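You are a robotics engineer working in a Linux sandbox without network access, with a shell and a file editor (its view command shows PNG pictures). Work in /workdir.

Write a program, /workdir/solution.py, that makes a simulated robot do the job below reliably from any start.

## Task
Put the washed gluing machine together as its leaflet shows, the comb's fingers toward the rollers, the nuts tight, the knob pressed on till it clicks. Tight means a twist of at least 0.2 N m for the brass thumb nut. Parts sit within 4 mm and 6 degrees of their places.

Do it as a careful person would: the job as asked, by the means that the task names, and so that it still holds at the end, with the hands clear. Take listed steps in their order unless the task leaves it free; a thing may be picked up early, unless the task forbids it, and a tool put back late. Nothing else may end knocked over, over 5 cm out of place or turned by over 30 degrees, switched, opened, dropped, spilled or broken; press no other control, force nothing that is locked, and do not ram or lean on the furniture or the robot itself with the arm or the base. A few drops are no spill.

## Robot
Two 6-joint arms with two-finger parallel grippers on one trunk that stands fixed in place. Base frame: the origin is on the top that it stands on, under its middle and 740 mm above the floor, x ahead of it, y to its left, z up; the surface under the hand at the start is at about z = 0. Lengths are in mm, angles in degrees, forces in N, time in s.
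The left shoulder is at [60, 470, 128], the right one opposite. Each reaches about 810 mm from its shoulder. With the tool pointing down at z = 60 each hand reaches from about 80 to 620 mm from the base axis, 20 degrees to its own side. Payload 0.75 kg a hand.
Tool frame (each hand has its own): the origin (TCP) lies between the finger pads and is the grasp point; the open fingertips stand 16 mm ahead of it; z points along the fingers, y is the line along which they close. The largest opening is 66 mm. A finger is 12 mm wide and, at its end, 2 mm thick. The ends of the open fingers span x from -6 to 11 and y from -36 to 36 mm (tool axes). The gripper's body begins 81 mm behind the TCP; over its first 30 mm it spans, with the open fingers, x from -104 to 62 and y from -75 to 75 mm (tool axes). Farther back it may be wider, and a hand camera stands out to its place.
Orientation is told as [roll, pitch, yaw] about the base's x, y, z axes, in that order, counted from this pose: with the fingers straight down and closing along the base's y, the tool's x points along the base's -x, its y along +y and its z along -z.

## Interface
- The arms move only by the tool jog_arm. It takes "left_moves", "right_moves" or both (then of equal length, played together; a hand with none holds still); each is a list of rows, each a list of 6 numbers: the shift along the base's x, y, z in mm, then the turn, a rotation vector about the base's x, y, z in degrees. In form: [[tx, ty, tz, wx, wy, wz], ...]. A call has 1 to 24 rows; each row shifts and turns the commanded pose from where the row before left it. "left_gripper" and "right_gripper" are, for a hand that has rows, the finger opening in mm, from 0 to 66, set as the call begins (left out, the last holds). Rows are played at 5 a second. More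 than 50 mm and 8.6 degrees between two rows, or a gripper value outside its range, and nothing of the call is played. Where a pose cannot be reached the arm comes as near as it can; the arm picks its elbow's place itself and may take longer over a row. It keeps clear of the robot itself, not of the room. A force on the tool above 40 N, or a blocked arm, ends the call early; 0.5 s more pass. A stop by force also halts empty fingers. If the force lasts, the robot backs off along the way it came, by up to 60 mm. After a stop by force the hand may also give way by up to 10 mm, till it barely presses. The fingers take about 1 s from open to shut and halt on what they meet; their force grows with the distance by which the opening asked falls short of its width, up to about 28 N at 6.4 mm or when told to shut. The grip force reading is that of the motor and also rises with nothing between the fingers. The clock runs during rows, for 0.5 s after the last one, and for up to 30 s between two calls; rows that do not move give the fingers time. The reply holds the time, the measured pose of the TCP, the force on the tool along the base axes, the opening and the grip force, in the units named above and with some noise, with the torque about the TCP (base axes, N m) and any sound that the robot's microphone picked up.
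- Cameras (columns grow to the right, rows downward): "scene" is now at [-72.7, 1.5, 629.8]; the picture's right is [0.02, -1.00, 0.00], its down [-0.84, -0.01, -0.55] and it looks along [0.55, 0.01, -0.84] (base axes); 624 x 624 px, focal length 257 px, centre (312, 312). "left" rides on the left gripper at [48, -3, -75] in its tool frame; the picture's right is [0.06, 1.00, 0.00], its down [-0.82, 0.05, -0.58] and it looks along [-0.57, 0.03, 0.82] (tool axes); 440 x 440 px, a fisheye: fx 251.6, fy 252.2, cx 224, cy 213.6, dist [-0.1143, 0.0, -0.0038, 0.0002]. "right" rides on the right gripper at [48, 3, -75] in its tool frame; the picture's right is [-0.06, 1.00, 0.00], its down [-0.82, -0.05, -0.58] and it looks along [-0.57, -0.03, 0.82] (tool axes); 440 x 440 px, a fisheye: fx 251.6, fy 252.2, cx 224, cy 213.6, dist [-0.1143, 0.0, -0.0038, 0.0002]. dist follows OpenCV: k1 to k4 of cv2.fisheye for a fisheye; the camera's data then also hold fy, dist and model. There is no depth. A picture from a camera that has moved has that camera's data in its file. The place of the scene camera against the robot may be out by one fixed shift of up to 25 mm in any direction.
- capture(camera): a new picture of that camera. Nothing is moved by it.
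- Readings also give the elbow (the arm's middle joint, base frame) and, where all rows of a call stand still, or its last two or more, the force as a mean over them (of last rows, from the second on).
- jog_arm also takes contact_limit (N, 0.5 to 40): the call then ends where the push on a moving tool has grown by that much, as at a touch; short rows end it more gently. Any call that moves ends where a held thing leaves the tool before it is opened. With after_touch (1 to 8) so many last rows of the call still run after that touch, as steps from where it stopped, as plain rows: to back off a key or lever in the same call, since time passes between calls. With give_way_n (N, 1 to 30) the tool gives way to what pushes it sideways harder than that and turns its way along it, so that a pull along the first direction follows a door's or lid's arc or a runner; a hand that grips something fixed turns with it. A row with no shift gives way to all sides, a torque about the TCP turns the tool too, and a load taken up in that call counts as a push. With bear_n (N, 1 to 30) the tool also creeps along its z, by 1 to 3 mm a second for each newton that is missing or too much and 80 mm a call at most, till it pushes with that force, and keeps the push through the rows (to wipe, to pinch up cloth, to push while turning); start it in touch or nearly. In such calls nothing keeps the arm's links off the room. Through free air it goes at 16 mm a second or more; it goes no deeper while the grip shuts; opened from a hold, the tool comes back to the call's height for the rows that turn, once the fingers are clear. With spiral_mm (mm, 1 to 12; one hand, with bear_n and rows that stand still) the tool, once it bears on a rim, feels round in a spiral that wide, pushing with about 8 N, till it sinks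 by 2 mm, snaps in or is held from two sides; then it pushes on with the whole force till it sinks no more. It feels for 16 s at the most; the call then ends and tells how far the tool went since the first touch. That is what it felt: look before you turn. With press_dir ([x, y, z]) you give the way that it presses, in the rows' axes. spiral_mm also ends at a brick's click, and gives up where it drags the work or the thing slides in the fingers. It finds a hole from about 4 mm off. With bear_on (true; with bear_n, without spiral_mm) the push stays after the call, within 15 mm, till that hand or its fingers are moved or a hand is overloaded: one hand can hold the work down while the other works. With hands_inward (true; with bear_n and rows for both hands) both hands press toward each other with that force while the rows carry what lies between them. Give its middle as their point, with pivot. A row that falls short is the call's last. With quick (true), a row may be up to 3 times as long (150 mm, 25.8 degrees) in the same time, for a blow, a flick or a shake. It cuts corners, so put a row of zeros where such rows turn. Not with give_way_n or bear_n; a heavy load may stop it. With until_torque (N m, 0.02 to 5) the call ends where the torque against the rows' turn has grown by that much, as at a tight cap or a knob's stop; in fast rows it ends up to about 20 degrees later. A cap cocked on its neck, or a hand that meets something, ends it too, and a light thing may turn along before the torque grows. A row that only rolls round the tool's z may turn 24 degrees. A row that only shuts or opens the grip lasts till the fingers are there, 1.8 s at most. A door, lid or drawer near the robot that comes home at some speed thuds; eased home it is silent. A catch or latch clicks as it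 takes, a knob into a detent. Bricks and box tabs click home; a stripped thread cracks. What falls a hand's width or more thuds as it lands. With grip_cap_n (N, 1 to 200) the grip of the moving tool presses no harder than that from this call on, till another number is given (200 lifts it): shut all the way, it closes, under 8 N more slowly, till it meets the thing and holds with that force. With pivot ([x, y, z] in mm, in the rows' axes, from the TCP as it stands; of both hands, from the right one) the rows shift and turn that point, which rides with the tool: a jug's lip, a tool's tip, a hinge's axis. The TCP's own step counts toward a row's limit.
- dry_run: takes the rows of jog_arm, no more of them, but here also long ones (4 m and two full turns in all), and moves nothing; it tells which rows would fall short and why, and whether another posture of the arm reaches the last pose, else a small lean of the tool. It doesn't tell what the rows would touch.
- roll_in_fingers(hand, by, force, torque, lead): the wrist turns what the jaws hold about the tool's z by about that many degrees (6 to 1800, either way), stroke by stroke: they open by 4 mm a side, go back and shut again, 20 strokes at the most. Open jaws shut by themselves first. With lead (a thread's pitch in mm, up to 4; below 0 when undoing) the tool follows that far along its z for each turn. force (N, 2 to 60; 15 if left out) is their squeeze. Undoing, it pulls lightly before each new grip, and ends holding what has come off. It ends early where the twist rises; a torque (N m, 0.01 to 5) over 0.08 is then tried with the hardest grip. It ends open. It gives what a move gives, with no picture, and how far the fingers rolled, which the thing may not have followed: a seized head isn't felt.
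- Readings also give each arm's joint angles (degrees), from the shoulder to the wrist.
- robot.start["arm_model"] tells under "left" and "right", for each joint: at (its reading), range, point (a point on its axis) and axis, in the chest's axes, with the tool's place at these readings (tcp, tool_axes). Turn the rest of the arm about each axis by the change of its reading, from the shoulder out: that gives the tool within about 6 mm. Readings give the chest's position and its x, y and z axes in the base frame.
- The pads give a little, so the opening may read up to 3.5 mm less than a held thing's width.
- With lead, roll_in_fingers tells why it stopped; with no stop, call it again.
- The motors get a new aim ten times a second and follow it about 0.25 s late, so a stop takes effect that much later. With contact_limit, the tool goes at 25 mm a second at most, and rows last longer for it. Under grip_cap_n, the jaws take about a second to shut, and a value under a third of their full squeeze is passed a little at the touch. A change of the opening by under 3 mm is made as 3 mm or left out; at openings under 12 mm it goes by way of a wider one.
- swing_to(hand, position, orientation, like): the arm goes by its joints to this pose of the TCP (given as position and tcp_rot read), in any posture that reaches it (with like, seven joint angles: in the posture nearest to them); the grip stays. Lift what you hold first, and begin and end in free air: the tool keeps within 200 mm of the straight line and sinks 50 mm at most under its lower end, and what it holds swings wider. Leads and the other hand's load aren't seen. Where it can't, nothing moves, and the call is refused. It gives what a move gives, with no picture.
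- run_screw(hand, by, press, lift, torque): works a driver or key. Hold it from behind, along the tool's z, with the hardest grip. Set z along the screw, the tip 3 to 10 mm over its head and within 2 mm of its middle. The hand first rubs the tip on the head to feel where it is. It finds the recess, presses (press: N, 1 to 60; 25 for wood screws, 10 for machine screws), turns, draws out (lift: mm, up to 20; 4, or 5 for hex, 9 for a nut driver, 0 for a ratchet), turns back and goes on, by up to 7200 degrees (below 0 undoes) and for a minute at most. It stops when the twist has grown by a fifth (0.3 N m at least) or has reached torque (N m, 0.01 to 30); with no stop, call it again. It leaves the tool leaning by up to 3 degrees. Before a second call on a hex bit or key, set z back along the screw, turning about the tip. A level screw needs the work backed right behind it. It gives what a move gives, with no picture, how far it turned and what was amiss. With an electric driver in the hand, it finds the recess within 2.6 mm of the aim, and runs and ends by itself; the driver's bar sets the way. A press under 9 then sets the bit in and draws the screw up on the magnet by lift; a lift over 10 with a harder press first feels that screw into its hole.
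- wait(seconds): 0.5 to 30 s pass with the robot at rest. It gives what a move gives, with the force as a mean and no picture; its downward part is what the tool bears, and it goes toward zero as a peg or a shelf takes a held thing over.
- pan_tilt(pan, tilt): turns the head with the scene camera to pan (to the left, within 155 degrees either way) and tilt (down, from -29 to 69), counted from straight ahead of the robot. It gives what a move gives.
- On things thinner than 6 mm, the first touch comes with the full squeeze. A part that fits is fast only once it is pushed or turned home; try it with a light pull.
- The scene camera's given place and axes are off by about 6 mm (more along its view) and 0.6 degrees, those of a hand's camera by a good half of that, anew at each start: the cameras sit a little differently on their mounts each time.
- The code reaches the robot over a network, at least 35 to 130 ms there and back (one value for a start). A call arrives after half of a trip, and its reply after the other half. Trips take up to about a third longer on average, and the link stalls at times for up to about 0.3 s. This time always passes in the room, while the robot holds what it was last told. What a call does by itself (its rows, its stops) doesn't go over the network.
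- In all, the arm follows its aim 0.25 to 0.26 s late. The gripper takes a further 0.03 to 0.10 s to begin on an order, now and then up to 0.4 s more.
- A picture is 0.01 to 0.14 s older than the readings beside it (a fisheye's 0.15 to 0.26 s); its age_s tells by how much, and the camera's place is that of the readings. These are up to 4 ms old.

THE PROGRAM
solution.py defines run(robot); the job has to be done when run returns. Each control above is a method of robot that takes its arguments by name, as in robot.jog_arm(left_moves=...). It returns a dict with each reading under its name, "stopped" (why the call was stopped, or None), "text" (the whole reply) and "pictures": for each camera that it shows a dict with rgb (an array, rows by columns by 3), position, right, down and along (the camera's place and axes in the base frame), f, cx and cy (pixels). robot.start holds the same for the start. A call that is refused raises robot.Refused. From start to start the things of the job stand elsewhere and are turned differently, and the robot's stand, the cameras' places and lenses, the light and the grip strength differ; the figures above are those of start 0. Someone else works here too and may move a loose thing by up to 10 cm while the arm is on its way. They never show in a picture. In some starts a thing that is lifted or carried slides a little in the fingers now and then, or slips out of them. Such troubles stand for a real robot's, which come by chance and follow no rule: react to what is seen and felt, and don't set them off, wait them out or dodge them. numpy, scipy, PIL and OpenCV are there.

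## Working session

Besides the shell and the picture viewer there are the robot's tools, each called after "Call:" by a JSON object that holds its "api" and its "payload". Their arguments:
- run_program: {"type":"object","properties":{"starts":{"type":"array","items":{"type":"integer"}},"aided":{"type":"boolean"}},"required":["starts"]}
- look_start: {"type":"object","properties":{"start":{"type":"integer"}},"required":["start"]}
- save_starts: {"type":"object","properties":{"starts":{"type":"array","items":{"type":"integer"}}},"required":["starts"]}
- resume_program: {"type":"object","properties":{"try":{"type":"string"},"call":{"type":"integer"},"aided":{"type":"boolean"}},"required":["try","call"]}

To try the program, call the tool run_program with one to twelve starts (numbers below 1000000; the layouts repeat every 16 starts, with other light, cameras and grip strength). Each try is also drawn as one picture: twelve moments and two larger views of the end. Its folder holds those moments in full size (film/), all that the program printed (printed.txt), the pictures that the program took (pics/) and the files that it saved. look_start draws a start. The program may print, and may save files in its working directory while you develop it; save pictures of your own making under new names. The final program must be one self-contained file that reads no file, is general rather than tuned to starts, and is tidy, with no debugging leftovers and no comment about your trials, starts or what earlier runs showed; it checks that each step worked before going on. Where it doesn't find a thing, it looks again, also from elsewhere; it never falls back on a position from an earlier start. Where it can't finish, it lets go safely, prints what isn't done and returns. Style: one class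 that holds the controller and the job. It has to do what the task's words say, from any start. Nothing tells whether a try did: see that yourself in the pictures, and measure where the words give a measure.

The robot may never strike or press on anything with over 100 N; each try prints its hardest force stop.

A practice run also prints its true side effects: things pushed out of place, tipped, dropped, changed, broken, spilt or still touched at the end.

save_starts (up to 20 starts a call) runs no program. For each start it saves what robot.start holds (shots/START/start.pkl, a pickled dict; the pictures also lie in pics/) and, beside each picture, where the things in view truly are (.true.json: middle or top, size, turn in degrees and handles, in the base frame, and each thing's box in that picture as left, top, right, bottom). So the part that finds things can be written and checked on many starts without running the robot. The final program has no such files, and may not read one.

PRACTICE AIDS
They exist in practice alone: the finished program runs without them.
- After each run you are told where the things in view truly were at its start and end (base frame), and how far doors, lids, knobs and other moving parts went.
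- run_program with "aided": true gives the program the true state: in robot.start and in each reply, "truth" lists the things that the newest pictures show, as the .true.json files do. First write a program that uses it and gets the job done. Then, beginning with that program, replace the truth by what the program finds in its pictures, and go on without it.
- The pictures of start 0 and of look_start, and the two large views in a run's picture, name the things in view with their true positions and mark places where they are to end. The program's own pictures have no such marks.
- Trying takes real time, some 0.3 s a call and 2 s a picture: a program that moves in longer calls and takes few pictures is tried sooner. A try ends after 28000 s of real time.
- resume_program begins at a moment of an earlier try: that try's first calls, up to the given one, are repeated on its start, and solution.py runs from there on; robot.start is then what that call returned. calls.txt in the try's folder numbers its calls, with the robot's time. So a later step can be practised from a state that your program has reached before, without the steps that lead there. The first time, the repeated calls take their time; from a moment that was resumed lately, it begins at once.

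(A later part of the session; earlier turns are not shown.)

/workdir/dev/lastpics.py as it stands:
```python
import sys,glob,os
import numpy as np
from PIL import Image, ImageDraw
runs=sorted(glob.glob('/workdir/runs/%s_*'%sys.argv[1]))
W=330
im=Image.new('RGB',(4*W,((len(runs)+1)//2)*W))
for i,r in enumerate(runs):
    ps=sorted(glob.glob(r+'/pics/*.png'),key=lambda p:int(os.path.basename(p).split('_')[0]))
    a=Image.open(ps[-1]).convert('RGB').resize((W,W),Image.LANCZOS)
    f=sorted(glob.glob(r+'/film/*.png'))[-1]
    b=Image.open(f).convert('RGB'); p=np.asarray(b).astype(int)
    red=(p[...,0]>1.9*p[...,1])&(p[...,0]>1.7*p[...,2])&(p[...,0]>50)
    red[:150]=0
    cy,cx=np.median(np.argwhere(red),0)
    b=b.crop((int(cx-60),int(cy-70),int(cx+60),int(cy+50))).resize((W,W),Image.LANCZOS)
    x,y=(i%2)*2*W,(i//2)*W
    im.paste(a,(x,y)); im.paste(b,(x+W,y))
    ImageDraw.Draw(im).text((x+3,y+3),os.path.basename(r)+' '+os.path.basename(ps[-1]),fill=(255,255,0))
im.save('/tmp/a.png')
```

Call:
{"api": "run_program", "payload": {"starts": [1048,1049,1050,1051,1052,1053,1054,1055]}}

```text
start 1048: the program ran to its end; ended at 2430 s after 1150 calls; force stops 0; side effects: none; picture: runs/066_start1048/film.png
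truly, at the start (base frame, mm): 
truly, at the end (base frame, mm): glue pan middle [200.0, 0.0, 22.0], turned -90.0 degrees; bronze half bearing middle [200.0, 100.0, 44.0], turned -90.0 degrees; white spacer block middle [200.0, 100.0, 73.0], turned -90.0 degrees; bronze half bearing middle [200.0, -100.0, 102.0], turned -90.0 degrees; black cap bar middle [200.0, -100.0, 117.0], turned 90.0 degrees; white spacer block middle [200.0, -100.0, 73.0], turned 90.0 degrees; bronze half bearing middle [200.0, 100.0, 102.0], turned -90.0 degrees; black cap bar middle [200.0, 101.0, 117.0], turned -90.0 degrees; brass glue roller middle [200.0, -7.0, 52.0], turned -180.0 degrees; rubber feed roller middle [201.0, -1.0, 94.0], turned -180.0 degrees; steel metering roller middle [242.0, 0.0, 52.0], turned -180.0 degrees; pick-off comb middle [163.0, 0.0, 67.0], turned -90.0 degrees; brass thumb nut middle [225.0, 100.0, 130.0], turned -11.0 degrees; brass thumb nut middle [175.0, -100.0, 130.0], turned 3.0 degrees; brass thumb nut middle [175.0, 100.0, 130.0], turned -123.0 degrees; brass thumb nut middle [225.0, -100.0, 130.0], turned 121.0 degrees
The gluing machine is put together.

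start 1049: the program ran to its end; ended at 1947 s after 1015 calls; force stops 0; side effects: none; picture: runs/066_start1049/film.png
truly, at the start (base frame, mm): glue pan middle [462.0, -3.0, 14.0], turned -77.0 degrees; bronze half bearing middle [373.0, -411.0, 8.0], turned -31.0 degrees; white spacer block middle [122.0, -335.0, 21.0], turned -129.0 degrees; bronze half bearing middle [230.0, -333.0, 8.0], turned -91.0 degrees; black cap bar middle [395.0, -215.0, 6.0], turned 73.0 degrees; bronze half bearing middle [133.0, -149.0, 8.0], turned 142.0 degrees; white spacer block middle [183.0, -119.0, 21.0], turned 158.0 degrees; bronze half bearing middle [288.0, -413.0, 8.0], turned -61.0 degrees; black cap bar middle [242.0, -507.0, 6.0], turned -47.0 degrees; brass glue roller middle [244.0, 253.0, 38.0], turned -165.0 degrees; rubber feed roller middle [309.0, 278.0, 28.0], turned -165.0 degrees; steel metering roller middle [367.0, 294.0, 27.0], turned -165.0 degrees; pick-off comb middle [435.0, 312.0, 23.0], turned -75.0 degrees; brass thumb nut middle [352.0, -333.0, 7.0], turned -21.0 degrees; brass thumb nut middle [416.0, -350.0, 7.0], turned -36.0 degrees; brass thumb nut middle [440.0, -411.0, 7.0], turned 124.0 degrees
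truly, at the end (base frame, mm): glue pan middle [301.0, -49.0, 22.0], turned -90.0 degrees; bronze half bearing middle [300.0, 50.0, 44.0], turned 90.0 degrees; white spacer block middle [300.0, -150.0, 73.0], turned -90.0 degrees; bronze half bearing middle [300.0, -150.0, 102.0], turned -90.0 degrees; black cap bar middle [300.0, -149.0, 117.0], turned 90.0 degrees; white spacer block middle [300.0, 50.0, 73.0], turned -90.0 degrees; bronze half bearing middle [300.0, 50.0, 102.0], turned 90.0 degrees; black cap bar middle [299.0, 50.0, 117.0], turned 90.0 degrees; brass glue roller middle [300.0, -57.0, 52.0], turned -180.0 degrees; rubber feed roller middle [300.0, -50.0, 94.0], turned 0.0 degrees; steel metering roller middle [342.0, -50.0, 52.0], turned 180.0 degrees; pick-off comb middle [263.0, -50.0, 67.0], turned -90.0 degrees; brass thumb nut middle [325.0, 50.0, 130.0], turned 48.0 degrees; brass thumb nut middle [275.0, 50.0, 130.0], turned 39.0 degrees; brass thumb nut middle [275.0, -150.0, 130.0], turned -157.0 degrees; brass thumb nut middle [325.0, -150.0, 130.0], turned 68.0 degrees
The gluing machine is put together.

start 1050: the program ran to its end; ended at 1855 s after 982 calls; force stops 0; side effects: none; picture: runs/066_start1050/film.png
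truly, at the start (base frame, mm): 
truly, at the end (base frame, mm): glue pan middle [301.0, -149.0, 22.0], turned -90.0 degrees; bronze half bearing middle [300.0, -250.0, 44.0], turned 90.0 degrees; white spacer block middle [300.0, -250.0, 73.0], turned -90.0 degrees; bronze half bearing middle [300.0, -50.0, 102.0], turned -90.0 degrees; black cap bar middle [301.0, -50.0, 117.0], turned 90.0 degrees; bronze half bearing middle [300.0, -50.0, 44.0], turned 90.0 degrees; white spacer block middle [300.0, -50.0, 73.0], turned -90.0 degrees; bronze half bearing middle [300.0, -250.0, 102.0], turned -90.0 degrees; black cap bar middle [301.0, -250.0, 117.0], turned -90.0 degrees; brass glue roller middle [300.0, -156.0, 52.0], turned -180.0 degrees; rubber feed roller middle [300.0, -148.0, 94.0], turned -180.0 degrees; steel metering roller middle [342.0, -151.0, 52.0], turned -180.0 degrees; pick-off comb middle [262.0, -151.0, 67.0], turned -90.0 degrees; brass thumb nut middle [275.0, -50.0, 130.0], turned 122.0 degrees; brass thumb nut middle [325.0, -250.0, 130.0], turned -99.0 degrees; brass thumb nut middle [275.0, -250.0, 130.0], turned 10.0 degrees
The gluing machine is put together.

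start 1051: the program ran to its end; ended at 2299 s after 1275 calls; force stops 0; side effects: none; picture: runs/066_start1051/film.png
truly, at the start (base frame, mm): glue pan middle [441.0, -44.0, 14.0], turned 92.0 degrees; bronze half bearing middle [305.0, -264.0, 8.0], turned 111.0 degrees; white spacer block middle [235.0, -444.0, 21.0], turned 75.0 degrees; bronze half bearing middle [223.0, -347.0, 8.0], turned -74.0 degrees; black cap bar middle [191.0, -58.0, 6.0], turned -26.0 degrees; bronze half bearing middle [289.0, -364.0, 8.0], turned -155.0 degrees; white spacer block middle [471.0, -400.0, 21.0], turned 135.0 degrees; bronze half bearing middle [149.0, -344.0, 8.0], turned -86.0 degrees; black cap bar middle [408.0, -494.0, 6.0], turned -149.0 degrees; brass glue roller middle [160.0, 172.0, 38.0], turned -164.0 degrees; rubber feed roller middle [224.0, 199.0, 28.0], turned -164.0 degrees; steel metering roller middle [282.0, 216.0, 27.0], turned -164.0 degrees; pick-off comb middle [498.0, 184.0, 11.0], turned -93.0 degrees; brass thumb nut middle [116.0, -133.0, 7.0], turned 25.0 degrees; brass thumb nut middle [537.0, -438.0, 7.0], turned 9.0 degrees; brass thumb nut middle [487.0, -157.0, 7.0], turned 22.0 degrees
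truly, at the end (base frame, mm): glue pan middle [301.0, -49.0, 22.0], turned 90.0 degrees; white spacer block middle [300.0, 50.0, 73.0], turned -90.0 degrees; bronze half bearing middle [300.0, 50.0, 102.0], turned 90.0 degrees; black cap bar middle [299.0, 50.0, 117.0], turned 90.0 degrees; bronze half bearing middle [300.0, 50.0, 44.0], turned -90.0 degrees; white spacer block middle [300.0, -150.0, 73.0], turned 90.0 degrees; bronze half bearing middle [300.0, -150.0, 102.0], turned -91.0 degrees; black cap bar middle [300.0, -150.0, 117.0], turned -90.0 degrees; brass glue roller middle [300.0, -57.0, 52.0], turned 180.0 degrees; rubber feed roller middle [300.0, -51.0, 94.0], turned 0.0 degrees; steel metering roller middle [342.0, -51.0, 52.0], turned -180.0 degrees; pick-off comb middle [263.0, -51.0, 67.0], turned -90.0 degrees; brass thumb nut middle [275.0, 50.0, 130.0], turned -4.0 degrees; brass thumb nut middle [325.0, -150.0, 130.0], turned 29.0 degrees; brass thumb nut middle [275.0, -150.0, 130.0], turned -95.0 degrees; brass thumb nut middle [325.0, 50.0, 130.0], turned 50.0 degrees
Setback: the steel roller does not lie where it was seen.
The gluing machine is put together.

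start 1052: the program ran to its end; ended at 2145 s after 1162 calls; force stops 0; side effects: none; picture: runs/066_start1052/film.png
truly, at the start (base frame, mm): 
truly, at the end (base frame, mm): glue pan middle [199.0, -51.0, 22.0], turned 90.0 degrees; white spacer block middle [200.0, -150.0, 73.0], turned 90.0 degrees; bronze half bearing middle [200.0, -150.0, 102.0], turned -90.0 degrees; black cap bar middle [200.0, 50.0, 117.0], turned -90.0 degrees; bronze half bearing middle [200.0, 50.0, 44.0], turned -90.0 degrees; white spacer block middle [200.0, 50.0, 73.0], turned -90.0 degrees; bronze half bearing middle [200.0, 50.0, 102.0], turned 90.0 degrees; black cap bar middle [199.0, -150.0, 117.0], turned -90.0 degrees; brass glue roller middle [200.0, -56.0, 52.0], turned -180.0 degrees; rubber feed roller middle [200.0, -49.0, 94.0], turned -180.0 degrees; steel metering roller middle [242.0, -51.0, 52.0], turned 180.0 degrees; pick-off comb middle [163.0, -49.0, 67.0], turned -90.0 degrees; brass thumb nut middle [225.0, -150.0, 130.0], turned -97.0 degrees; brass thumb nut middle [175.0, -150.0, 130.0], turned -171.0 degrees; brass thumb nut middle [225.0, 50.0, 130.0], turned -179.0 degrees; brass thumb nut middle [175.0, 50.0, 130.0], turned -13.0 degrees
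The gluing machine is put together.

start 1053: the program ran to its end; ended at 2330 s after 1203 calls; force stops 0; side effects: none; picture: runs/066_start1053/film.png
truly, at the start (base frame, mm): 
truly, at the end (base frame, mm): glue pan middle [301.0, -1.0, 22.0], turned -90.0 degrees; white spacer block middle [300.0, -100.0, 73.0], turned -90.0 degrees; bronze half bearing middle [300.0, -100.0, 102.0], turned -90.0 degrees; black cap bar middle [301.0, -100.0, 117.0], turned -89.0 degrees; bronze half bearing middle [300.0, 100.0, 44.0], turned 90.0 degrees; white spacer block middle [300.0, 100.0, 73.0], turned -90.0 degrees; bronze half bearing middle [300.0, 100.0, 102.0], turned 90.0 degrees; black cap bar middle [300.0, 100.0, 117.0], turned -90.0 degrees; brass glue roller middle [300.0, -7.0, 52.0], turned 180.0 degrees; rubber feed roller middle [300.0, -1.0, 94.0], turned 0.0 degrees; steel metering roller middle [342.0, -1.0, 52.0], turned -180.0 degrees; pick-off comb middle [262.0, 1.0, 67.0], turned -90.0 degrees; brass thumb nut middle [275.0, 100.0, 130.0], turned 114.0 degrees; brass thumb nut middle [275.0, -100.0, 130.0], turned -157.0 degrees; brass thumb nut middle [325.0, 100.0, 130.0], turned 41.0 degrees; brass thumb nut middle [325.0, -100.0, 130.0], turned -176.0 degrees
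Setback: no comb is seen within reach.
Setback: the rubber roller has swung round in the fingers.
The gluing machine is put together.

start 1054: the program ran to its end; ended at 2323 s after 1242 calls; force stops 0; side effects: none; picture: runs/066_start1054/film.png
truly, at the start (base frame, mm): glue pan middle [362.0, -109.0, 14.0], turned 103.0 degrees; bronze half bearing middle [101.0, -326.0, 8.0], turned -40.0 degrees; white spacer block middle [268.0, -544.0, 21.0], turned -92.0 degrees; bronze half bearing middle [21.0, -292.0, 8.0], turned -89.0 degrees; black cap bar middle [199.0, -318.0, 6.0], turned 10.0 degrees; bronze half bearing middle [514.0, -420.0, 8.0], turned -150.0 degrees; white spacer block middle [203.0, -236.0, 21.0], turned 41.0 degrees; bronze half bearing middle [235.0, -446.0, 8.0], turned -85.0 degrees; black cap bar middle [239.0, -397.0, 6.0], turned -82.0 degrees; brass glue roller middle [145.0, 218.0, 38.0], turned -164.0 degrees; rubber feed roller middle [210.0, 245.0, 28.0], turned -164.0 degrees; steel metering roller middle [267.0, 262.0, 27.0], turned -164.0 degrees; pick-off comb middle [403.0, 299.0, 19.0], turned 6.0 degrees; brass thumb nut middle [28.0, -224.0, 7.0], turned 136.0 degrees; brass thumb nut middle [367.0, -480.0, 7.0], turned -19.0 degrees; brass thumb nut middle [150.0, -357.0, 7.0], turned -89.0 degrees
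truly, at the end (base frame, mm): glue pan middle [201.0, -49.0, 22.0], turned 90.0 degrees; white spacer block middle [200.0, 50.0, 73.0], turned 90.0 degrees; bronze half bearing middle [200.0, -150.0, 102.0], turned 90.0 degrees; black cap bar middle [199.0, -150.0, 117.0], turned -90.0 degrees; bronze half bearing middle [200.0, 50.0, 44.0], turned -90.0 degrees; white spacer block middle [200.0, -150.0, 73.0], turned -90.0 degrees; bronze half bearing middle [200.0, 50.0, 102.0], turned -90.0 degrees; black cap bar middle [200.0, 50.0, 117.0], turned 90.0 degrees; brass glue roller middle [200.0, -56.0, 52.0], turned -180.0 degrees; rubber feed roller middle [201.0, -51.0, 94.0], turned -180.0 degrees; steel metering roller middle [242.0, -49.0, 52.0], turned 180.0 degrees; pick-off comb middle [162.0, -49.0, 67.0], turned -90.0 degrees; brass thumb nut middle [225.0, 50.0, 130.0], turned 52.0 degrees; brass thumb nut middle [175.0, 50.0, 130.0], turned -11.0 degrees; brass thumb nut middle [175.0, -150.0, 130.0], turned -130.0 degrees; brass thumb nut middle [225.0, -150.0, 130.0], turned 7.0 degrees
Setback: the bearing does not lie where it was seen.
The gluing machine is put together.

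start 1055: the program ran to its end; ended at 2029 s after 1085 calls; force stops 0; side effects: none; picture: runs/066_start1055/film.png
truly, at the start (base frame, mm): glue pan middle [463.0, -14.0, 14.0], turned 80.0 degrees; bronze half bearing middle [393.0, -222.0, 8.0], turned -94.0 degrees; white spacer block middle [437.0, -305.0, 21.0], turned -47.0 degrees; bronze half bearing middle [326.0, -251.0, 8.0], turned -89.0 degrees; black cap bar middle [166.0, -11.0, 6.0], turned 154.0 degrees; bronze half bearing middle [328.0, -462.0, 8.0], turned -121.0 degrees; white spacer block middle [532.0, -407.0, 21.0], turned 76.0 degrees; bronze half bearing middle [298.0, -337.0, 8.0], turned -87.0 degrees; black cap bar middle [185.0, -309.0, 6.0], turned 145.0 degrees; brass glue roller middle [139.0, 206.0, 38.0], turned -176.0 degrees; rubber feed roller middle [208.0, 219.0, 28.0], turned -176.0 degrees; steel metering roller middle [268.0, 223.0, 27.0], turned -176.0 degrees; pick-off comb middle [363.0, 213.0, 11.0], turned 97.0 degrees; brass thumb nut middle [258.0, -548.0, 7.0], turned -73.0 degrees; brass thumb nut middle [85.0, -109.0, 7.0], turned -52.0 degrees; brass thumb nut middle [529.0, -327.0, 7.0], turned -52.0 degrees
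truly, at the end (base frame, mm): glue pan middle [301.0, -50.0, 22.0], turned 90.0 degrees; white spacer block middle [300.0, 50.0, 73.0], turned 90.0 degrees; bronze half bearing middle [300.0, -150.0, 102.0], turned -90.0 degrees; black cap bar middle [300.0, 50.0, 117.0], turned -90.0 degrees; bronze half bearing middle [300.0, 50.0, 44.0], turned 90.0 degrees; white spacer block middle [300.0, -150.0, 73.0], turned 90.0 degrees; bronze half bearing middle [300.0, 50.0, 102.0], turned 90.0 degrees; black cap bar middle [299.0, -150.0, 117.0], turned 90.0 degrees; brass glue roller middle [300.0, -57.0, 52.0], turned -180.0 degrees; rubber feed roller middle [300.0, -50.0, 94.0], turned 0.0 degrees; steel metering roller middle [342.0, -49.0, 52.0], turned 180.0 degrees; pick-off comb middle [262.0, -50.0, 67.0], turned -90.0 degrees; brass thumb nut middle [275.0, 50.0, 130.0], turned 21.0 degrees; brass thumb nut middle [325.0, 50.0, 130.0], turned 73.0 degrees; brass thumb nut middle [275.0, -150.0, 130.0], turned 56.0 degrees; brass thumb nut middle [325.0, -150.0, 130.0], turned -104.0 degrees
Setback: the comb does not lie where it was seen.
The gluing machine is put together.
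```

Call:
{"api": "run_program", "payload": {"starts": [1040,1041,1042,1043,1044,1045,1046,1047]}}

```text
start 1040: the program ran to its end; ended at 2032 s after 1086 calls; force stops 0; side effects: none; picture: runs/067_start1040/film.png
truly, at the start (base frame, mm): glue pan middle [482.0, -75.0, 14.0], turned 92.0 degrees; bronze half bearing middle [157.0, 75.0, 8.0], turned 44.0 degrees; white spacer block middle [400.0, -383.0, 21.0], turned -49.0 degrees; bronze half bearing middle [230.0, -333.0, 8.0], turned -56.0 degrees; black cap bar middle [218.0, -255.0, 6.0], turned -24.0 degrees; bronze half bearing middle [410.0, -177.0, 8.0], turned -88.0 degrees; white spacer block middle [217.0, -165.0, 21.0], turned 94.0 degrees; bronze half bearing middle [305.0, -315.0, 8.0], turned -69.0 degrees; black cap bar middle [406.0, -481.0, 6.0], turned 100.0 degrees; brass glue roller middle [231.0, 277.0, 38.0], turned -177.0 degrees; rubber feed roller middle [300.0, 289.0, 28.0], turned -177.0 degrees; steel metering roller middle [360.0, 293.0, 27.0], turned -177.0 degrees; pick-off comb middle [468.0, 248.0, 22.0], turned 113.0 degrees; brass thumb nut middle [271.0, -396.0, 7.0], turned 132.0 degrees; brass thumb nut middle [392.0, 48.0, 7.0], turned 55.0 degrees; brass thumb nut middle [155.0, -25.0, 7.0], turned -167.0 degrees
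truly, at the end (base frame, mm): glue pan middle [301.0, 0.0, 22.0], turned 90.0 degrees; bronze half bearing middle [300.0, 101.0, 44.0], turned 90.0 degrees; white spacer block middle [300.0, 100.0, 73.0], turned 90.0 degrees; bronze half bearing middle [300.0, -100.0, 102.0], turned -90.0 degrees; black cap bar middle [300.0, -100.0, 117.0], turned -90.0 degrees; white spacer block middle [300.0, -100.0, 73.0], turned 90.0 degrees; bronze half bearing middle [300.0, 100.0, 102.0], turned 90.0 degrees; black cap bar middle [300.0, 100.0, 117.0], turned -90.0 degrees; brass glue roller middle [300.0, -6.0, 52.0], turned -180.0 degrees; rubber feed roller middle [300.0, 1.0, 94.0], turned 0.0 degrees; steel metering roller middle [342.0, -1.0, 52.0], turned 180.0 degrees; pick-off comb middle [263.0, 0.0, 67.0], turned -90.0 degrees; brass thumb nut middle [325.0, -100.0, 130.0], turned -176.0 degrees; brass thumb nut middle [275.0, 100.0, 130.0], turned -29.0 degrees; brass thumb nut middle [325.0, 100.0, 130.0], turned 169.0 degrees; brass thumb nut middle [275.0, -100.0, 130.0], turned -165.0 degrees
The gluing machine is put together.

start 1041: the program ran to its end; ended at 2290 s after 1284 calls; force stops 0; side effects: none; picture: runs/067_start1041/film.png
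truly, at the start (base frame, mm): glue pan middle [438.0, 63.0, 14.0], turned -90.0 degrees; bronze half bearing middle [106.0, 15.0, 8.0], turned 160.0 degrees; white spacer block middle [316.0, 163.0, 21.0], turned 177.0 degrees; bronze half bearing middle [247.0, -305.0, 8.0], turned -53.0 degrees; black cap bar middle [544.0, -462.0, 6.0], turned -86.0 degrees; bronze half bearing middle [270.0, -193.0, 8.0], turned 127.0 degrees; white spacer block middle [557.0, -340.0, 21.0], turned -103.0 degrees; bronze half bearing middle [120.0, -301.0, 8.0], turned -125.0 degrees; black cap bar middle [459.0, -115.0, 6.0], turned 178.0 degrees; brass glue roller middle [261.0, 382.0, 38.0], turned 159.0 degrees; rubber feed roller middle [328.0, 365.0, 28.0], turned 159.0 degrees; steel metering roller middle [384.0, 343.0, 27.0], turned 159.0 degrees; pick-off comb middle [518.0, 360.0, 11.0], turned -91.0 degrees; brass thumb nut middle [268.0, -410.0, 7.0], turned -132.0 degrees; brass thumb nut middle [197.0, -234.0, 7.0], turned -72.0 degrees; brass thumb nut middle [439.0, -339.0, 7.0], turned -89.0 degrees
truly, at the end (base frame, mm): glue pan middle [301.0, -1.0, 22.0], turned -90.0 degrees; bronze half bearing middle [300.0, 100.0, 44.0], turned 90.0 degrees; white spacer block middle [300.0, 100.0, 73.0], turned -90.0 degrees; bronze half bearing middle [300.0, 100.0, 102.0], turned 90.0 degrees; black cap bar middle [299.0, 100.0, 117.0], turned 90.0 degrees; white spacer block middle [300.0, -100.0, 73.0], turned -90.0 degrees; bronze half bearing middle [300.0, -100.0, 102.0], turned 90.0 degrees; black cap bar middle [299.0, -100.0, 117.0], turned 91.0 degrees; brass glue roller middle [300.0, -6.0, 52.0], turned 180.0 degrees; rubber feed roller middle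 [300.0, 1.0, 94.0], turned 180.0 degrees; steel metering roller middle [342.0, -1.0, 52.0], turned 180.0 degrees; pick-off comb middle [263.0, -1.0, 67.0], turned -90.0 degrees; brass thumb nut middle [275.0, -100.0, 130.0], turned -61.0 degrees; brass thumb nut middle [275.0, 100.0, 130.0], turned -40.0 degrees; brass thumb nut middle [325.0, -100.0, 130.0], turned -24.0 degrees; brass thumb nut middle [325.0, 100.0, 130.0], turned 53.0 degrees
Setback: the nut slipped out of the right hand.
The gluing machine is put together.

start 1042: the program ran to its end; ended at 2125 s after 1176 calls; force stops 0; side effects: none; picture: runs/067_start1042/film.png
truly, at the start (base frame, mm): glue pan middle [457.0, 92.0, 14.0], turned 105.0 degrees; bronze half bearing middle [559.0, -418.0, 8.0], turned 6.0 degrees; white spacer block middle [178.0, -293.0, 21.0], turned -155.0 degrees; bronze half bearing middle [252.0, -333.0, 8.0], turned -99.0 degrees; black cap bar middle [154.0, -103.0, 6.0], turned 86.0 degrees; bronze half bearing middle [443.0, -228.0, 8.0], turned -81.0 degrees; white spacer block middle [539.0, -348.0, 21.0], turned 129.0 degrees; bronze half bearing middle [376.0, -417.0, 8.0], turned -58.0 degrees; black cap bar middle [321.0, -306.0, 6.0], turned 12.0 degrees; brass glue roller middle [159.0, 244.0, 38.0], turned 174.0 degrees; rubber feed roller middle [229.0, 245.0, 28.0], turned 174.0 degrees; steel metering roller middle [289.0, 239.0, 27.0], turned 174.0 degrees; pick-off comb middle [346.0, 214.0, 24.0], turned 77.0 degrees; brass thumb nut middle [390.0, -273.0, 7.0], turned 144.0 degrees; brass thumb nut middle [68.0, -261.0, 7.0], turned -24.0 degrees; brass thumb nut middle [173.0, -192.0, 7.0], turned -152.0 degrees
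truly, at the end (base frame, mm): glue pan middle [300.0, -50.0, 22.0], turned 90.0 degrees; bronze half bearing middle [300.0, 50.0, 44.0], turned -90.0 degrees; white spacer block middle [300.0, 50.0, 73.0], turned -90.0 degrees; bronze half bearing middle [300.0, -150.0, 102.0], turned -90.0 degrees; black cap bar middle [299.0, 50.0, 117.0], turned -90.0 degrees; white spacer block middle [300.0, -150.0, 73.0], turned -90.0 degrees; bronze half bearing middle [300.0, 50.0, 102.0], turned 90.0 degrees; black cap bar middle [299.0, -150.0, 117.0], turned -89.0 degrees; brass glue roller middle [299.0, -56.0, 52.0], turned 180.0 degrees; rubber feed roller middle [300.0, -50.0, 94.0], turned 180.0 degrees; steel metering roller middle [342.0, -51.0, 52.0], turned 0.0 degrees; pick-off comb middle [262.0, -49.0, 67.0], turned -90.0 degrees; brass thumb nut middle [275.0, 50.0, 130.0], turned -166.0 degrees; brass thumb nut middle [325.0, 50.0, 130.0], turned -16.0 degrees; brass thumb nut middle [325.0, -150.0, 130.0], turned 168.0 degrees; brass thumb nut middle [275.0, -150.0, 130.0], turned -76.0 degrees
The gluing machine is put together.

start 1043: the program ran to its end; ended at 1969 s after 1040 calls; force stops 0; side effects: none; picture: runs/067_start1043/film.png
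truly, at the start (base frame, mm): 
truly, at the end (base frame, mm): glue pan middle [301.0, -50.0, 22.0], turned -90.0 degrees; white spacer block middle [300.0, -150.0, 73.0], turned -90.0 degrees; bronze half bearing middle [300.0, -150.0, 102.0], turned -90.0 degrees; black cap bar middle [300.0, 50.0, 117.0], turned -90.0 degrees; bronze half bearing middle [300.0, 50.0, 44.0], turned 90.0 degrees; white spacer block middle [300.0, 50.0, 73.0], turned 90.0 degrees; bronze half bearing middle [300.0, 50.0, 102.0], turned 90.0 degrees; black cap bar middle [300.0, -150.0, 117.0], turned -90.0 degrees; brass glue roller middle [300.0, -56.0, 52.0], turned -180.0 degrees; rubber feed roller middle [300.0, -50.0, 94.0], turned 0.0 degrees; steel metering roller middle [342.0, -51.0, 52.0], turned 0.0 degrees; pick-off comb middle [263.0, -50.0, 67.0], turned -90.0 degrees; brass thumb nut middle [275.0, -150.0, 130.0], turned -91.0 degrees; brass thumb nut middle [325.0, 50.0, 130.0], turned 174.0 degrees; brass thumb nut middle [325.0, -150.0, 130.0], turned 172.0 degrees; brass thumb nut middle [275.0, 50.0, 130.0], turned -30.0 degrees
The gluing machine is put together.

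start 1044: the program ran to its end; ended at 2509 s after 1233 calls; force stops 0; side effects: none; picture: runs/067_start1044/film.png
truly, at the start (base frame, mm): glue pan middle [451.0, -44.0, 14.0], turned 95.0 degrees; bronze half bearing middle [167.0, -90.0, 8.0], turned -143.0 degrees; white spacer block middle [312.0, -285.0, 21.0], turned 158.0 degrees; bronze half bearing middle [119.0, -324.0, 8.0], turned -130.0 degrees; black cap bar middle [445.0, -175.0, 6.0], turned -67.0 degrees; bronze half bearing middle [164.0, -226.0, 8.0], turned -60.0 degrees; white spacer block middle [254.0, -517.0, 21.0], turned -1.0 degrees; bronze half bearing middle [278.0, -350.0, 8.0], turned -125.0 degrees; black cap bar middle [476.0, -349.0, 6.0], turned 105.0 degrees; brass glue roller middle [159.0, 262.0, 38.0], turned 178.0 degrees; rubber feed roller middle [228.0, 267.0, 28.0], turned 178.0 degrees; steel metering roller middle [288.0, 264.0, 27.0], turned 178.0 degrees; pick-off comb middle [498.0, 275.0, 11.0], turned 89.0 degrees; brass thumb nut middle [378.0, -384.0, 7.0], turned -1.0 degrees; brass thumb nut middle [208.0, -543.0, 7.0], turned -2.0 degrees; brass thumb nut middle [333.0, -384.0, 7.0], turned -77.0 degrees
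truly, at the end (base frame, mm): glue pan middle [300.0, -49.0, 22.0], turned 90.0 degrees; bronze half bearing middle [300.0, 50.0, 44.0], turned -90.0 degrees; white spacer block middle [300.0, 50.0, 73.0], turned -90.0 degrees; bronze half bearing middle [300.0, 50.0, 102.0], turned -90.0 degrees; black cap bar middle [300.0, -151.0, 117.0], turned 90.0 degrees; white spacer block middle [300.0, -150.0, 73.0], turned -90.0 degrees; bronze half bearing middle [300.0, -150.0, 102.0], turned -90.0 degrees; black cap bar middle [300.0, 49.0, 117.0], turned -90.0 degrees; brass glue roller middle [300.0, -57.0, 52.0], turned -180.0 degrees; rubber feed roller middle [300.0, -49.0, 94.0], turned 0.0 degrees; steel metering roller middle [342.0, -50.0, 52.0], turned 180.0 degrees; pick-off comb middle [263.0, -51.0, 67.0], turned -90.0 degrees; brass thumb nut middle [275.0, 50.0, 130.0], turned 61.0 degrees; brass thumb nut middle [325.0, -150.0, 130.0], turned 32.0 degrees; brass thumb nut middle [325.0, 50.0, 130.0], turned 5.0 degrees; brass thumb nut middle [275.0, -150.0, 130.0], turned -29.0 degrees
Setback: the bearing slipped out of the right hand.
The gluing machine is put together.

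start 1045: the program ran to its end; ended at 2442 s after 1448 calls; force stops 0; side effects: none; picture: runs/067_start1045/film.png
truly, at the start (base frame, mm): glue pan middle [474.0, 17.0, 14.0], turned -94.0 degrees; bronze half bearing middle [491.0, -535.0, 8.0], turned 41.0 degrees; white spacer block middle [269.0, -450.0, 21.0], turned -48.0 degrees; bronze half bearing middle [306.0, -320.0, 8.0], turned -71.0 degrees; black cap bar middle [444.0, -149.0, 6.0], turned 46.0 degrees; bronze half bearing middle [256.0, -213.0, 8.0], turned -90.0 degrees; white spacer block middle [217.0, -95.0, 21.0], turned -174.0 degrees; bronze half bearing middle [149.0, -363.0, 8.0], turned -96.0 degrees; black cap bar middle [381.0, -390.0, 6.0], turned 122.0 degrees; brass glue roller middle [180.0, 287.0, 38.0], turned 175.0 degrees; rubber feed roller middle [250.0, 288.0, 28.0], turned 175.0 degrees; steel metering roller middle [310.0, 282.0, 27.0], turned 175.0 degrees; pick-off comb middle [452.0, 310.0, 19.0], turned 18.0 degrees; brass thumb nut middle [369.0, -519.0, 7.0], turned -155.0 degrees; brass thumb nut middle [127.0, -86.0, 7.0], turned 8.0 degrees; brass thumb nut middle [229.0, -255.0, 7.0], turned -76.0 degrees
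truly, at the end (base frame, mm): glue pan middle [301.0, -51.0, 22.0], turned -90.0 degrees; white spacer block middle [300.0, 50.0, 73.0], turned 90.0 degrees; bronze half bearing middle [300.0, 50.0, 102.0], turned 91.0 degrees; black cap bar middle [300.0, -150.0, 117.0], turned -90.0 degrees; bronze half bearing middle [300.0, 50.0, 44.0], turned -90.0 degrees; white spacer block middle [300.0, -150.0, 73.0], turned 90.0 degrees; bronze half bearing middle [300.0, -150.0, 102.0], turned -90.0 degrees; black cap bar middle [300.0, 50.0, 117.0], turned -90.0 degrees; brass glue roller middle [299.0, -56.0, 52.0], turned 180.0 degrees; rubber feed roller middle [300.0, -50.0, 94.0], turned 180.0 degrees; steel metering roller middle [342.0, -51.0, 52.0], turned -180.0 degrees; pick-off comb middle [262.0, -51.0, 67.0], turned -90.0 degrees; brass thumb nut middle [325.0, -150.0, 130.0], turned -122.0 degrees; brass thumb nut middle [325.0, 50.0, 130.0], turned -18.0 degrees; brass thumb nut middle [275.0, -150.0, 130.0], turned -60.0 degrees; brass thumb nut middle [275.0, 50.0, 130.0], turned -6.0 degrees
Setback: the pan slipped out of the left hand.
The gluing machine is put together.

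start 1046: the program ran to its end; ended at 2164 s after 1193 calls; force stops 0; side effects: none; picture: runs/067_start1046/film.png
truly, at the start (base frame, mm): 
truly, at the end (base frame, mm): glue pan middle [301.0, 1.0, 22.0], turned -90.0 degrees; bronze half bearing middle [300.0, 100.0, 44.0], turned -90.0 degrees; white spacer block middle [300.0, -100.0, 73.0], turned -90.0 degrees; bronze half bearing middle [300.0, -100.0, 102.0], turned 90.0 degrees; black cap bar middle [300.0, 100.0, 117.0], turned 90.0 degrees; white spacer block middle [300.0, 100.0, 73.0], turned -90.0 degrees; bronze half bearing middle [300.0, 100.0, 102.0], turned 90.0 degrees; black cap bar middle [300.0, -100.0, 117.0], turned 90.0 degrees; brass glue roller middle [300.0, -6.0, 52.0], turned -180.0 degrees; rubber feed roller middle [301.0, 0.0, 94.0], turned 180.0 degrees; steel metering roller middle [342.0, -1.0, 52.0], turned 0.0 degrees; pick-off comb middle [262.0, 0.0, 67.0], turned -90.0 degrees; brass thumb nut middle [325.0, 100.0, 130.0], turned 21.0 degrees; brass thumb nut middle [275.0, 100.0, 130.0], turned 97.0 degrees; brass thumb nut middle [275.0, -100.0, 130.0], turned -88.0 degrees; brass thumb nut middle [325.0, -100.0, 130.0], turned -14.0 degrees
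Setback: the nut slipped out of the left hand.
The gluing machine is put together.

start 1047: the program ran to its end; ended at 2058 s after 1047 calls; force stops 0; side effects: none; picture: runs/067_start1047/film.png
truly, at the start (base frame, mm): 
truly, at the end (base frame, mm): glue pan middle [301.0, -49.0, 22.0], turned 90.0 degrees; bronze half bearing middle [300.0, 50.0, 44.0], turned 90.0 degrees; white spacer block middle [300.0, -150.0, 73.0], turned 90.0 degrees; bronze half bearing middle [300.0, 50.0, 102.0], turned 90.0 degrees; black cap bar middle [299.0, 50.0, 117.0], turned -90.0 degrees; white spacer block middle [300.0, 50.0, 73.0], turned -90.0 degrees; bronze half bearing middle [300.0, -150.0, 102.0], turned -90.0 degrees; black cap bar middle [301.0, -150.0, 117.0], turned 90.0 degrees; brass glue roller middle [300.0, -56.0, 52.0], turned -180.0 degrees; rubber feed roller middle [300.0, -51.0, 94.0], turned 0.0 degrees; steel metering roller middle [342.0, -51.0, 52.0], turned -180.0 degrees; pick-off comb middle [263.0, -51.0, 67.0], turned -90.0 degrees; brass thumb nut middle [325.0, 50.0, 130.0], turned 4.0 degrees; brass thumb nut middle [325.0, -150.0, 130.0], turned 140.0 degrees; brass thumb nut middle [275.0, 50.0, 130.0], turned -129.0 degrees; brass thumb nut middle [275.0, -150.0, 130.0], turned -136.0 degrees
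The gluing machine is put together.
```

```bash
cd /workdir/dev; python lastpics.py 066; cp /tmp/a.png /tmp/b.png; python lastpics.py 067; cat e_check.py; cat r_check.py; cat e_t2.py; cat t_tight2.py
```

```text
def body(a):
    for arm in a.arms: a.fingers(arm,66); a.fingers(arm,66)
    r=a.robot; r.start=dict(r.wait(seconds=1)); r.start['pictures']={h:r.capture(camera=h)['pictures'][h] for h in ('left','right','scene')}
    a.reading=r.start; a.fitted=list(STEPS); a.survey=lambda *x,**k:None; a.dump=lambda p:None
    a.persist(a.get_bearings)
    def truth(cam='scene'): return r.capture(camera=cam)['truth']
    def listing():
        seen={(t['name'],tuple(t['centre']),t['tilt']) for t in truth()+sum((l['truth'] or [] for l in a.log[-8:]),[]) if any(w in t['name'] for w in ('knob','nut','bearing','comb'))}
        a.say(sorted(seen))
    listing()
    for step in STEPS[13:17]:
        p=(a.machine()@step.seat)[:3,3]
        def yaw(arm): return next((t['yaw'] for t in truth(arm.hand) if 'nut' in t['name'] and norm(np.array(t['centre'])-p)<10),np.nan)
        def test():
            opts=[(abs(joints(arm.hand,t)[5])+norm(p-SHOULDERS[arm.hand]),i,t) for i,arm in enumerate(a.arms) for y in range(-180,180,10) for t in [pose(*(p+(0,0,70)),yaw=y)@DOWN] if in_range(joints(arm.hand,t))]
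            _,i,t=min(opts,key=lambda o:o[0]); arm=a.worker=a.arms[i]; arm.width=25.5
            a.travel(arm,t,41.5); a.look(arm); y0=yaw(arm)
            a.roll(arm,arm.aim[5]+10); free=[]
            for k in range(5): a.roll(arm,arm.aim[5]+1); free.append(a.wrist_twist(arm))
            a.regrip(arm,step); rows=[]
            for k in range(14):
                a.roll(arm,arm.aim[5]+(0.3 if k<8 else 2),halts=('left the tool',))
                rows.append((round(float(a.wrist_twist(arm)),2),(y0-yaw(arm)+180)%360-180))
                if rows[-1][1]>6 or rows[-1][0]>0.6: break
            a.say('NUT',p.round(),arm.hand,'free wrist',np.array(free),'twist, nut turned',rows)
            a.let_go(arm,16,18); a.shift(arm,30*Z,8)
        a.persist(test)
    a.persist(a.withdraw)
def run(robot): guarded(robot,body)
import re,glob,sys,numpy as np,collections
np.set_printoptions(precision=1,suppress=True,linewidth=170)
R=collections.defaultdict(list); P=[]
for d in sorted(sum((glob.glob(f'/workdir/runs/{p}_*') for p in sys.argv[1:]),[])):
    k=None; first=True
    for line in open(d+'/notes.txt'):
        if m:=re.search(r'===== (\d+) (.*)',line): k=(int(m[1]),m[2]); first=True
        if m:=re.search(r'CHECK \[(.*)\] (\S+)',line):
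            v=np.array(m[1].split()+[m[2]],float)
            if first: R[k].append((v,d[-7:]))
            first=False
        if k and k[0]==2 and (m:=re.search(r'PECK \w+ \[.*?\] \[(.*?)\] short (\S+)',line)): P.append(np.array(m[1].split()+[m[2]],float))
for k in sorted(R):
    A=np.array([v for v,_ in R[k]]); n=np.linalg.norm(A[:,:3],axis=1)
    print(k,len(A),'mean',A.mean(0),'sd',A.std(0),'dist top',np.sort(n)[-4:],'short top',np.sort(A[:,6])[-4:])
P=np.array(P); print(P.mean(0),P.std(0),np.sort(P[:,2]))
class Dev(Dev):
    rec=[]; p=None; phase=''; nut=0; rep=0
    def play(s,arm,*a,**k):
        try: super().play(arm,*a,**k)
        finally:
            if s.p is not None:
                r=s.reading; t=next((t for t in r.get('truth') or [] if 'nut' in t['name'] and norm(np.array(t['centre'])-s.p)<10),None)
                s.rec.append(dict(nut=s.nut,rep=s.rep,phase=s.phase,hand=arm.hand,yaw=t['yaw'] if t else np.nan,twist=s.wrist_twist(arm),F=np.array(r[arm.hand+'_contact_force']),M=np.array(r[arm.hand+'_moment']),
                    aim=arm.aim.copy(),q=s.motors(arm),tool=s.tool(arm),gap=s.gap(arm),grip=r[arm.hand+'_grasp_force'],stopped=r['stopped'],p=s.p,t=r['time_s'],heard=r.get('heard')))
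    def save(s): super().save(); pickle.dump(s.rec,open('rec.pkl','wb'))
for name in ('regrip','stroke','draw_up','let_go'):
    def wrap(f,name):
        def g(s,*a,**k):
            s.phase=name; return f(s,*a,**k)
        return g
    setattr(Dev,name,wrap(getattr(Assembler,name),name))
def begin(a):
    for arm in a.arms: a.fingers(arm,66); a.fingers(arm,66)
    r=a.robot; r.start=dict(r.wait(seconds=1)); r.start['pictures']={h:r.capture(camera=h)['pictures'][h] for h in ('left','right','scene')}
    a.reading=r.start; a.fitted=list(STEPS); a.survey=lambda *x,**k:None; a.dump=lambda p:None
    a.persist(a.get_bearings)
def reach(a,step):
    a.p=None; p=(a.machine()@step.seat)[:3,3]
    opts=[(abs(joints(arm.hand,t)[5])+norm(p-SHOULDERS[arm.hand]),i,t) for i,arm in enumerate(a.arms) for y in range(-180,180,10) for t in [pose(*(p+(0,0,70)),yaw=y)@DOWN] if in_range(joints(arm.hand,t))]
    _,i,t=min(opts,key=lambda o:o[0]); arm=a.worker=a.arms[i]; arm.width=25.5
    a.travel(arm,t,41.5); a.look(arm); a.p=p
    return arm
PASSES={}
def _tighten(s,arm,step):
    s.nut=next(i for i,t in enumerate(STEPS[13:17]) if t is step); s.rep=min(PASSES.get(s.nut,0),1); s.p=(s.machine()@step.seat)[:3,3]
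    try: Assembler.tighten(s,arm,step); PASSES[s.nut]=1
    finally: s.p=None
Dev.tighten=_tighten
def measure(a):
    for a.nut,step in enumerate(STEPS[13:17]):
        a.rep=2
        def test():
            global STROKE
            arm=reach(a,step); STROKE=0
            try: a.regrip(arm,step)
            finally: STROKE=160
            H=dict(halts=('left the tool',)); a.phase='ramp'
            for k in range(14):
                a.roll(arm,arm.aim[5]+2,**H)
                if norm(a.reading[arm.hand+'_contact_force'])>25: break
            a.let_go(arm,16,18); a.shift(arm,30*Z,8)
        a.persist(test)
    a.p=None; a.persist(a.withdraw)
def body(a):
    undone=a.assemble(); a.say('undone',undone,'wall',int(time.time()-a.w0)); a.save()
    if not undone: measure(a)
def run(robot): guarded(robot,body)
import pickle,sys,glob,numpy as np
for path in sorted(glob.glob(f'/workdir/runs/{sys.argv[1]}*/rec.pkl')):
    R=pickle.load(open(path,'rb')); print(path.split('/')[-2], 'grip %.0f'%np.median([x['grip'] for x in R if x['phase']=='draw_up']))
    for n in range(4):
        r=[x for x in R if x['nut']==n]
        ok=[x for x in r if x['rep']==0 and np.isfinite(x['yaw'])]
        if not ok: print(n,'none'); continue
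        y0=ok[-1]['yaw']; A=lambda x:(y0-x['yaw']+180)%360-180
        s=str(n)+r[0]['hand'][0]
        for rep in range(3):
            q=[x for x in r if x['rep']==rep]
            if not q: continue
            s+=' |%.0f '%A(q[0]) if rep else ' '
            for u,x in zip(q,q[1:]):
                if x['phase'] in('draw_up','ramp') and abs(A(x)-A(u))>(1.5 if rep<2 else .5): s+='%d:%d'%(A(x),100*x['twist'])+('/%d '%np.linalg.norm(x['F'][:2]) if np.linalg.norm(x['F'][:2])>8 else ' ')
            s+='(%d)>%.0f'%(sum(x['phase'] in('draw_up',) for x in q),A(q[-1]))
        print(s)
```

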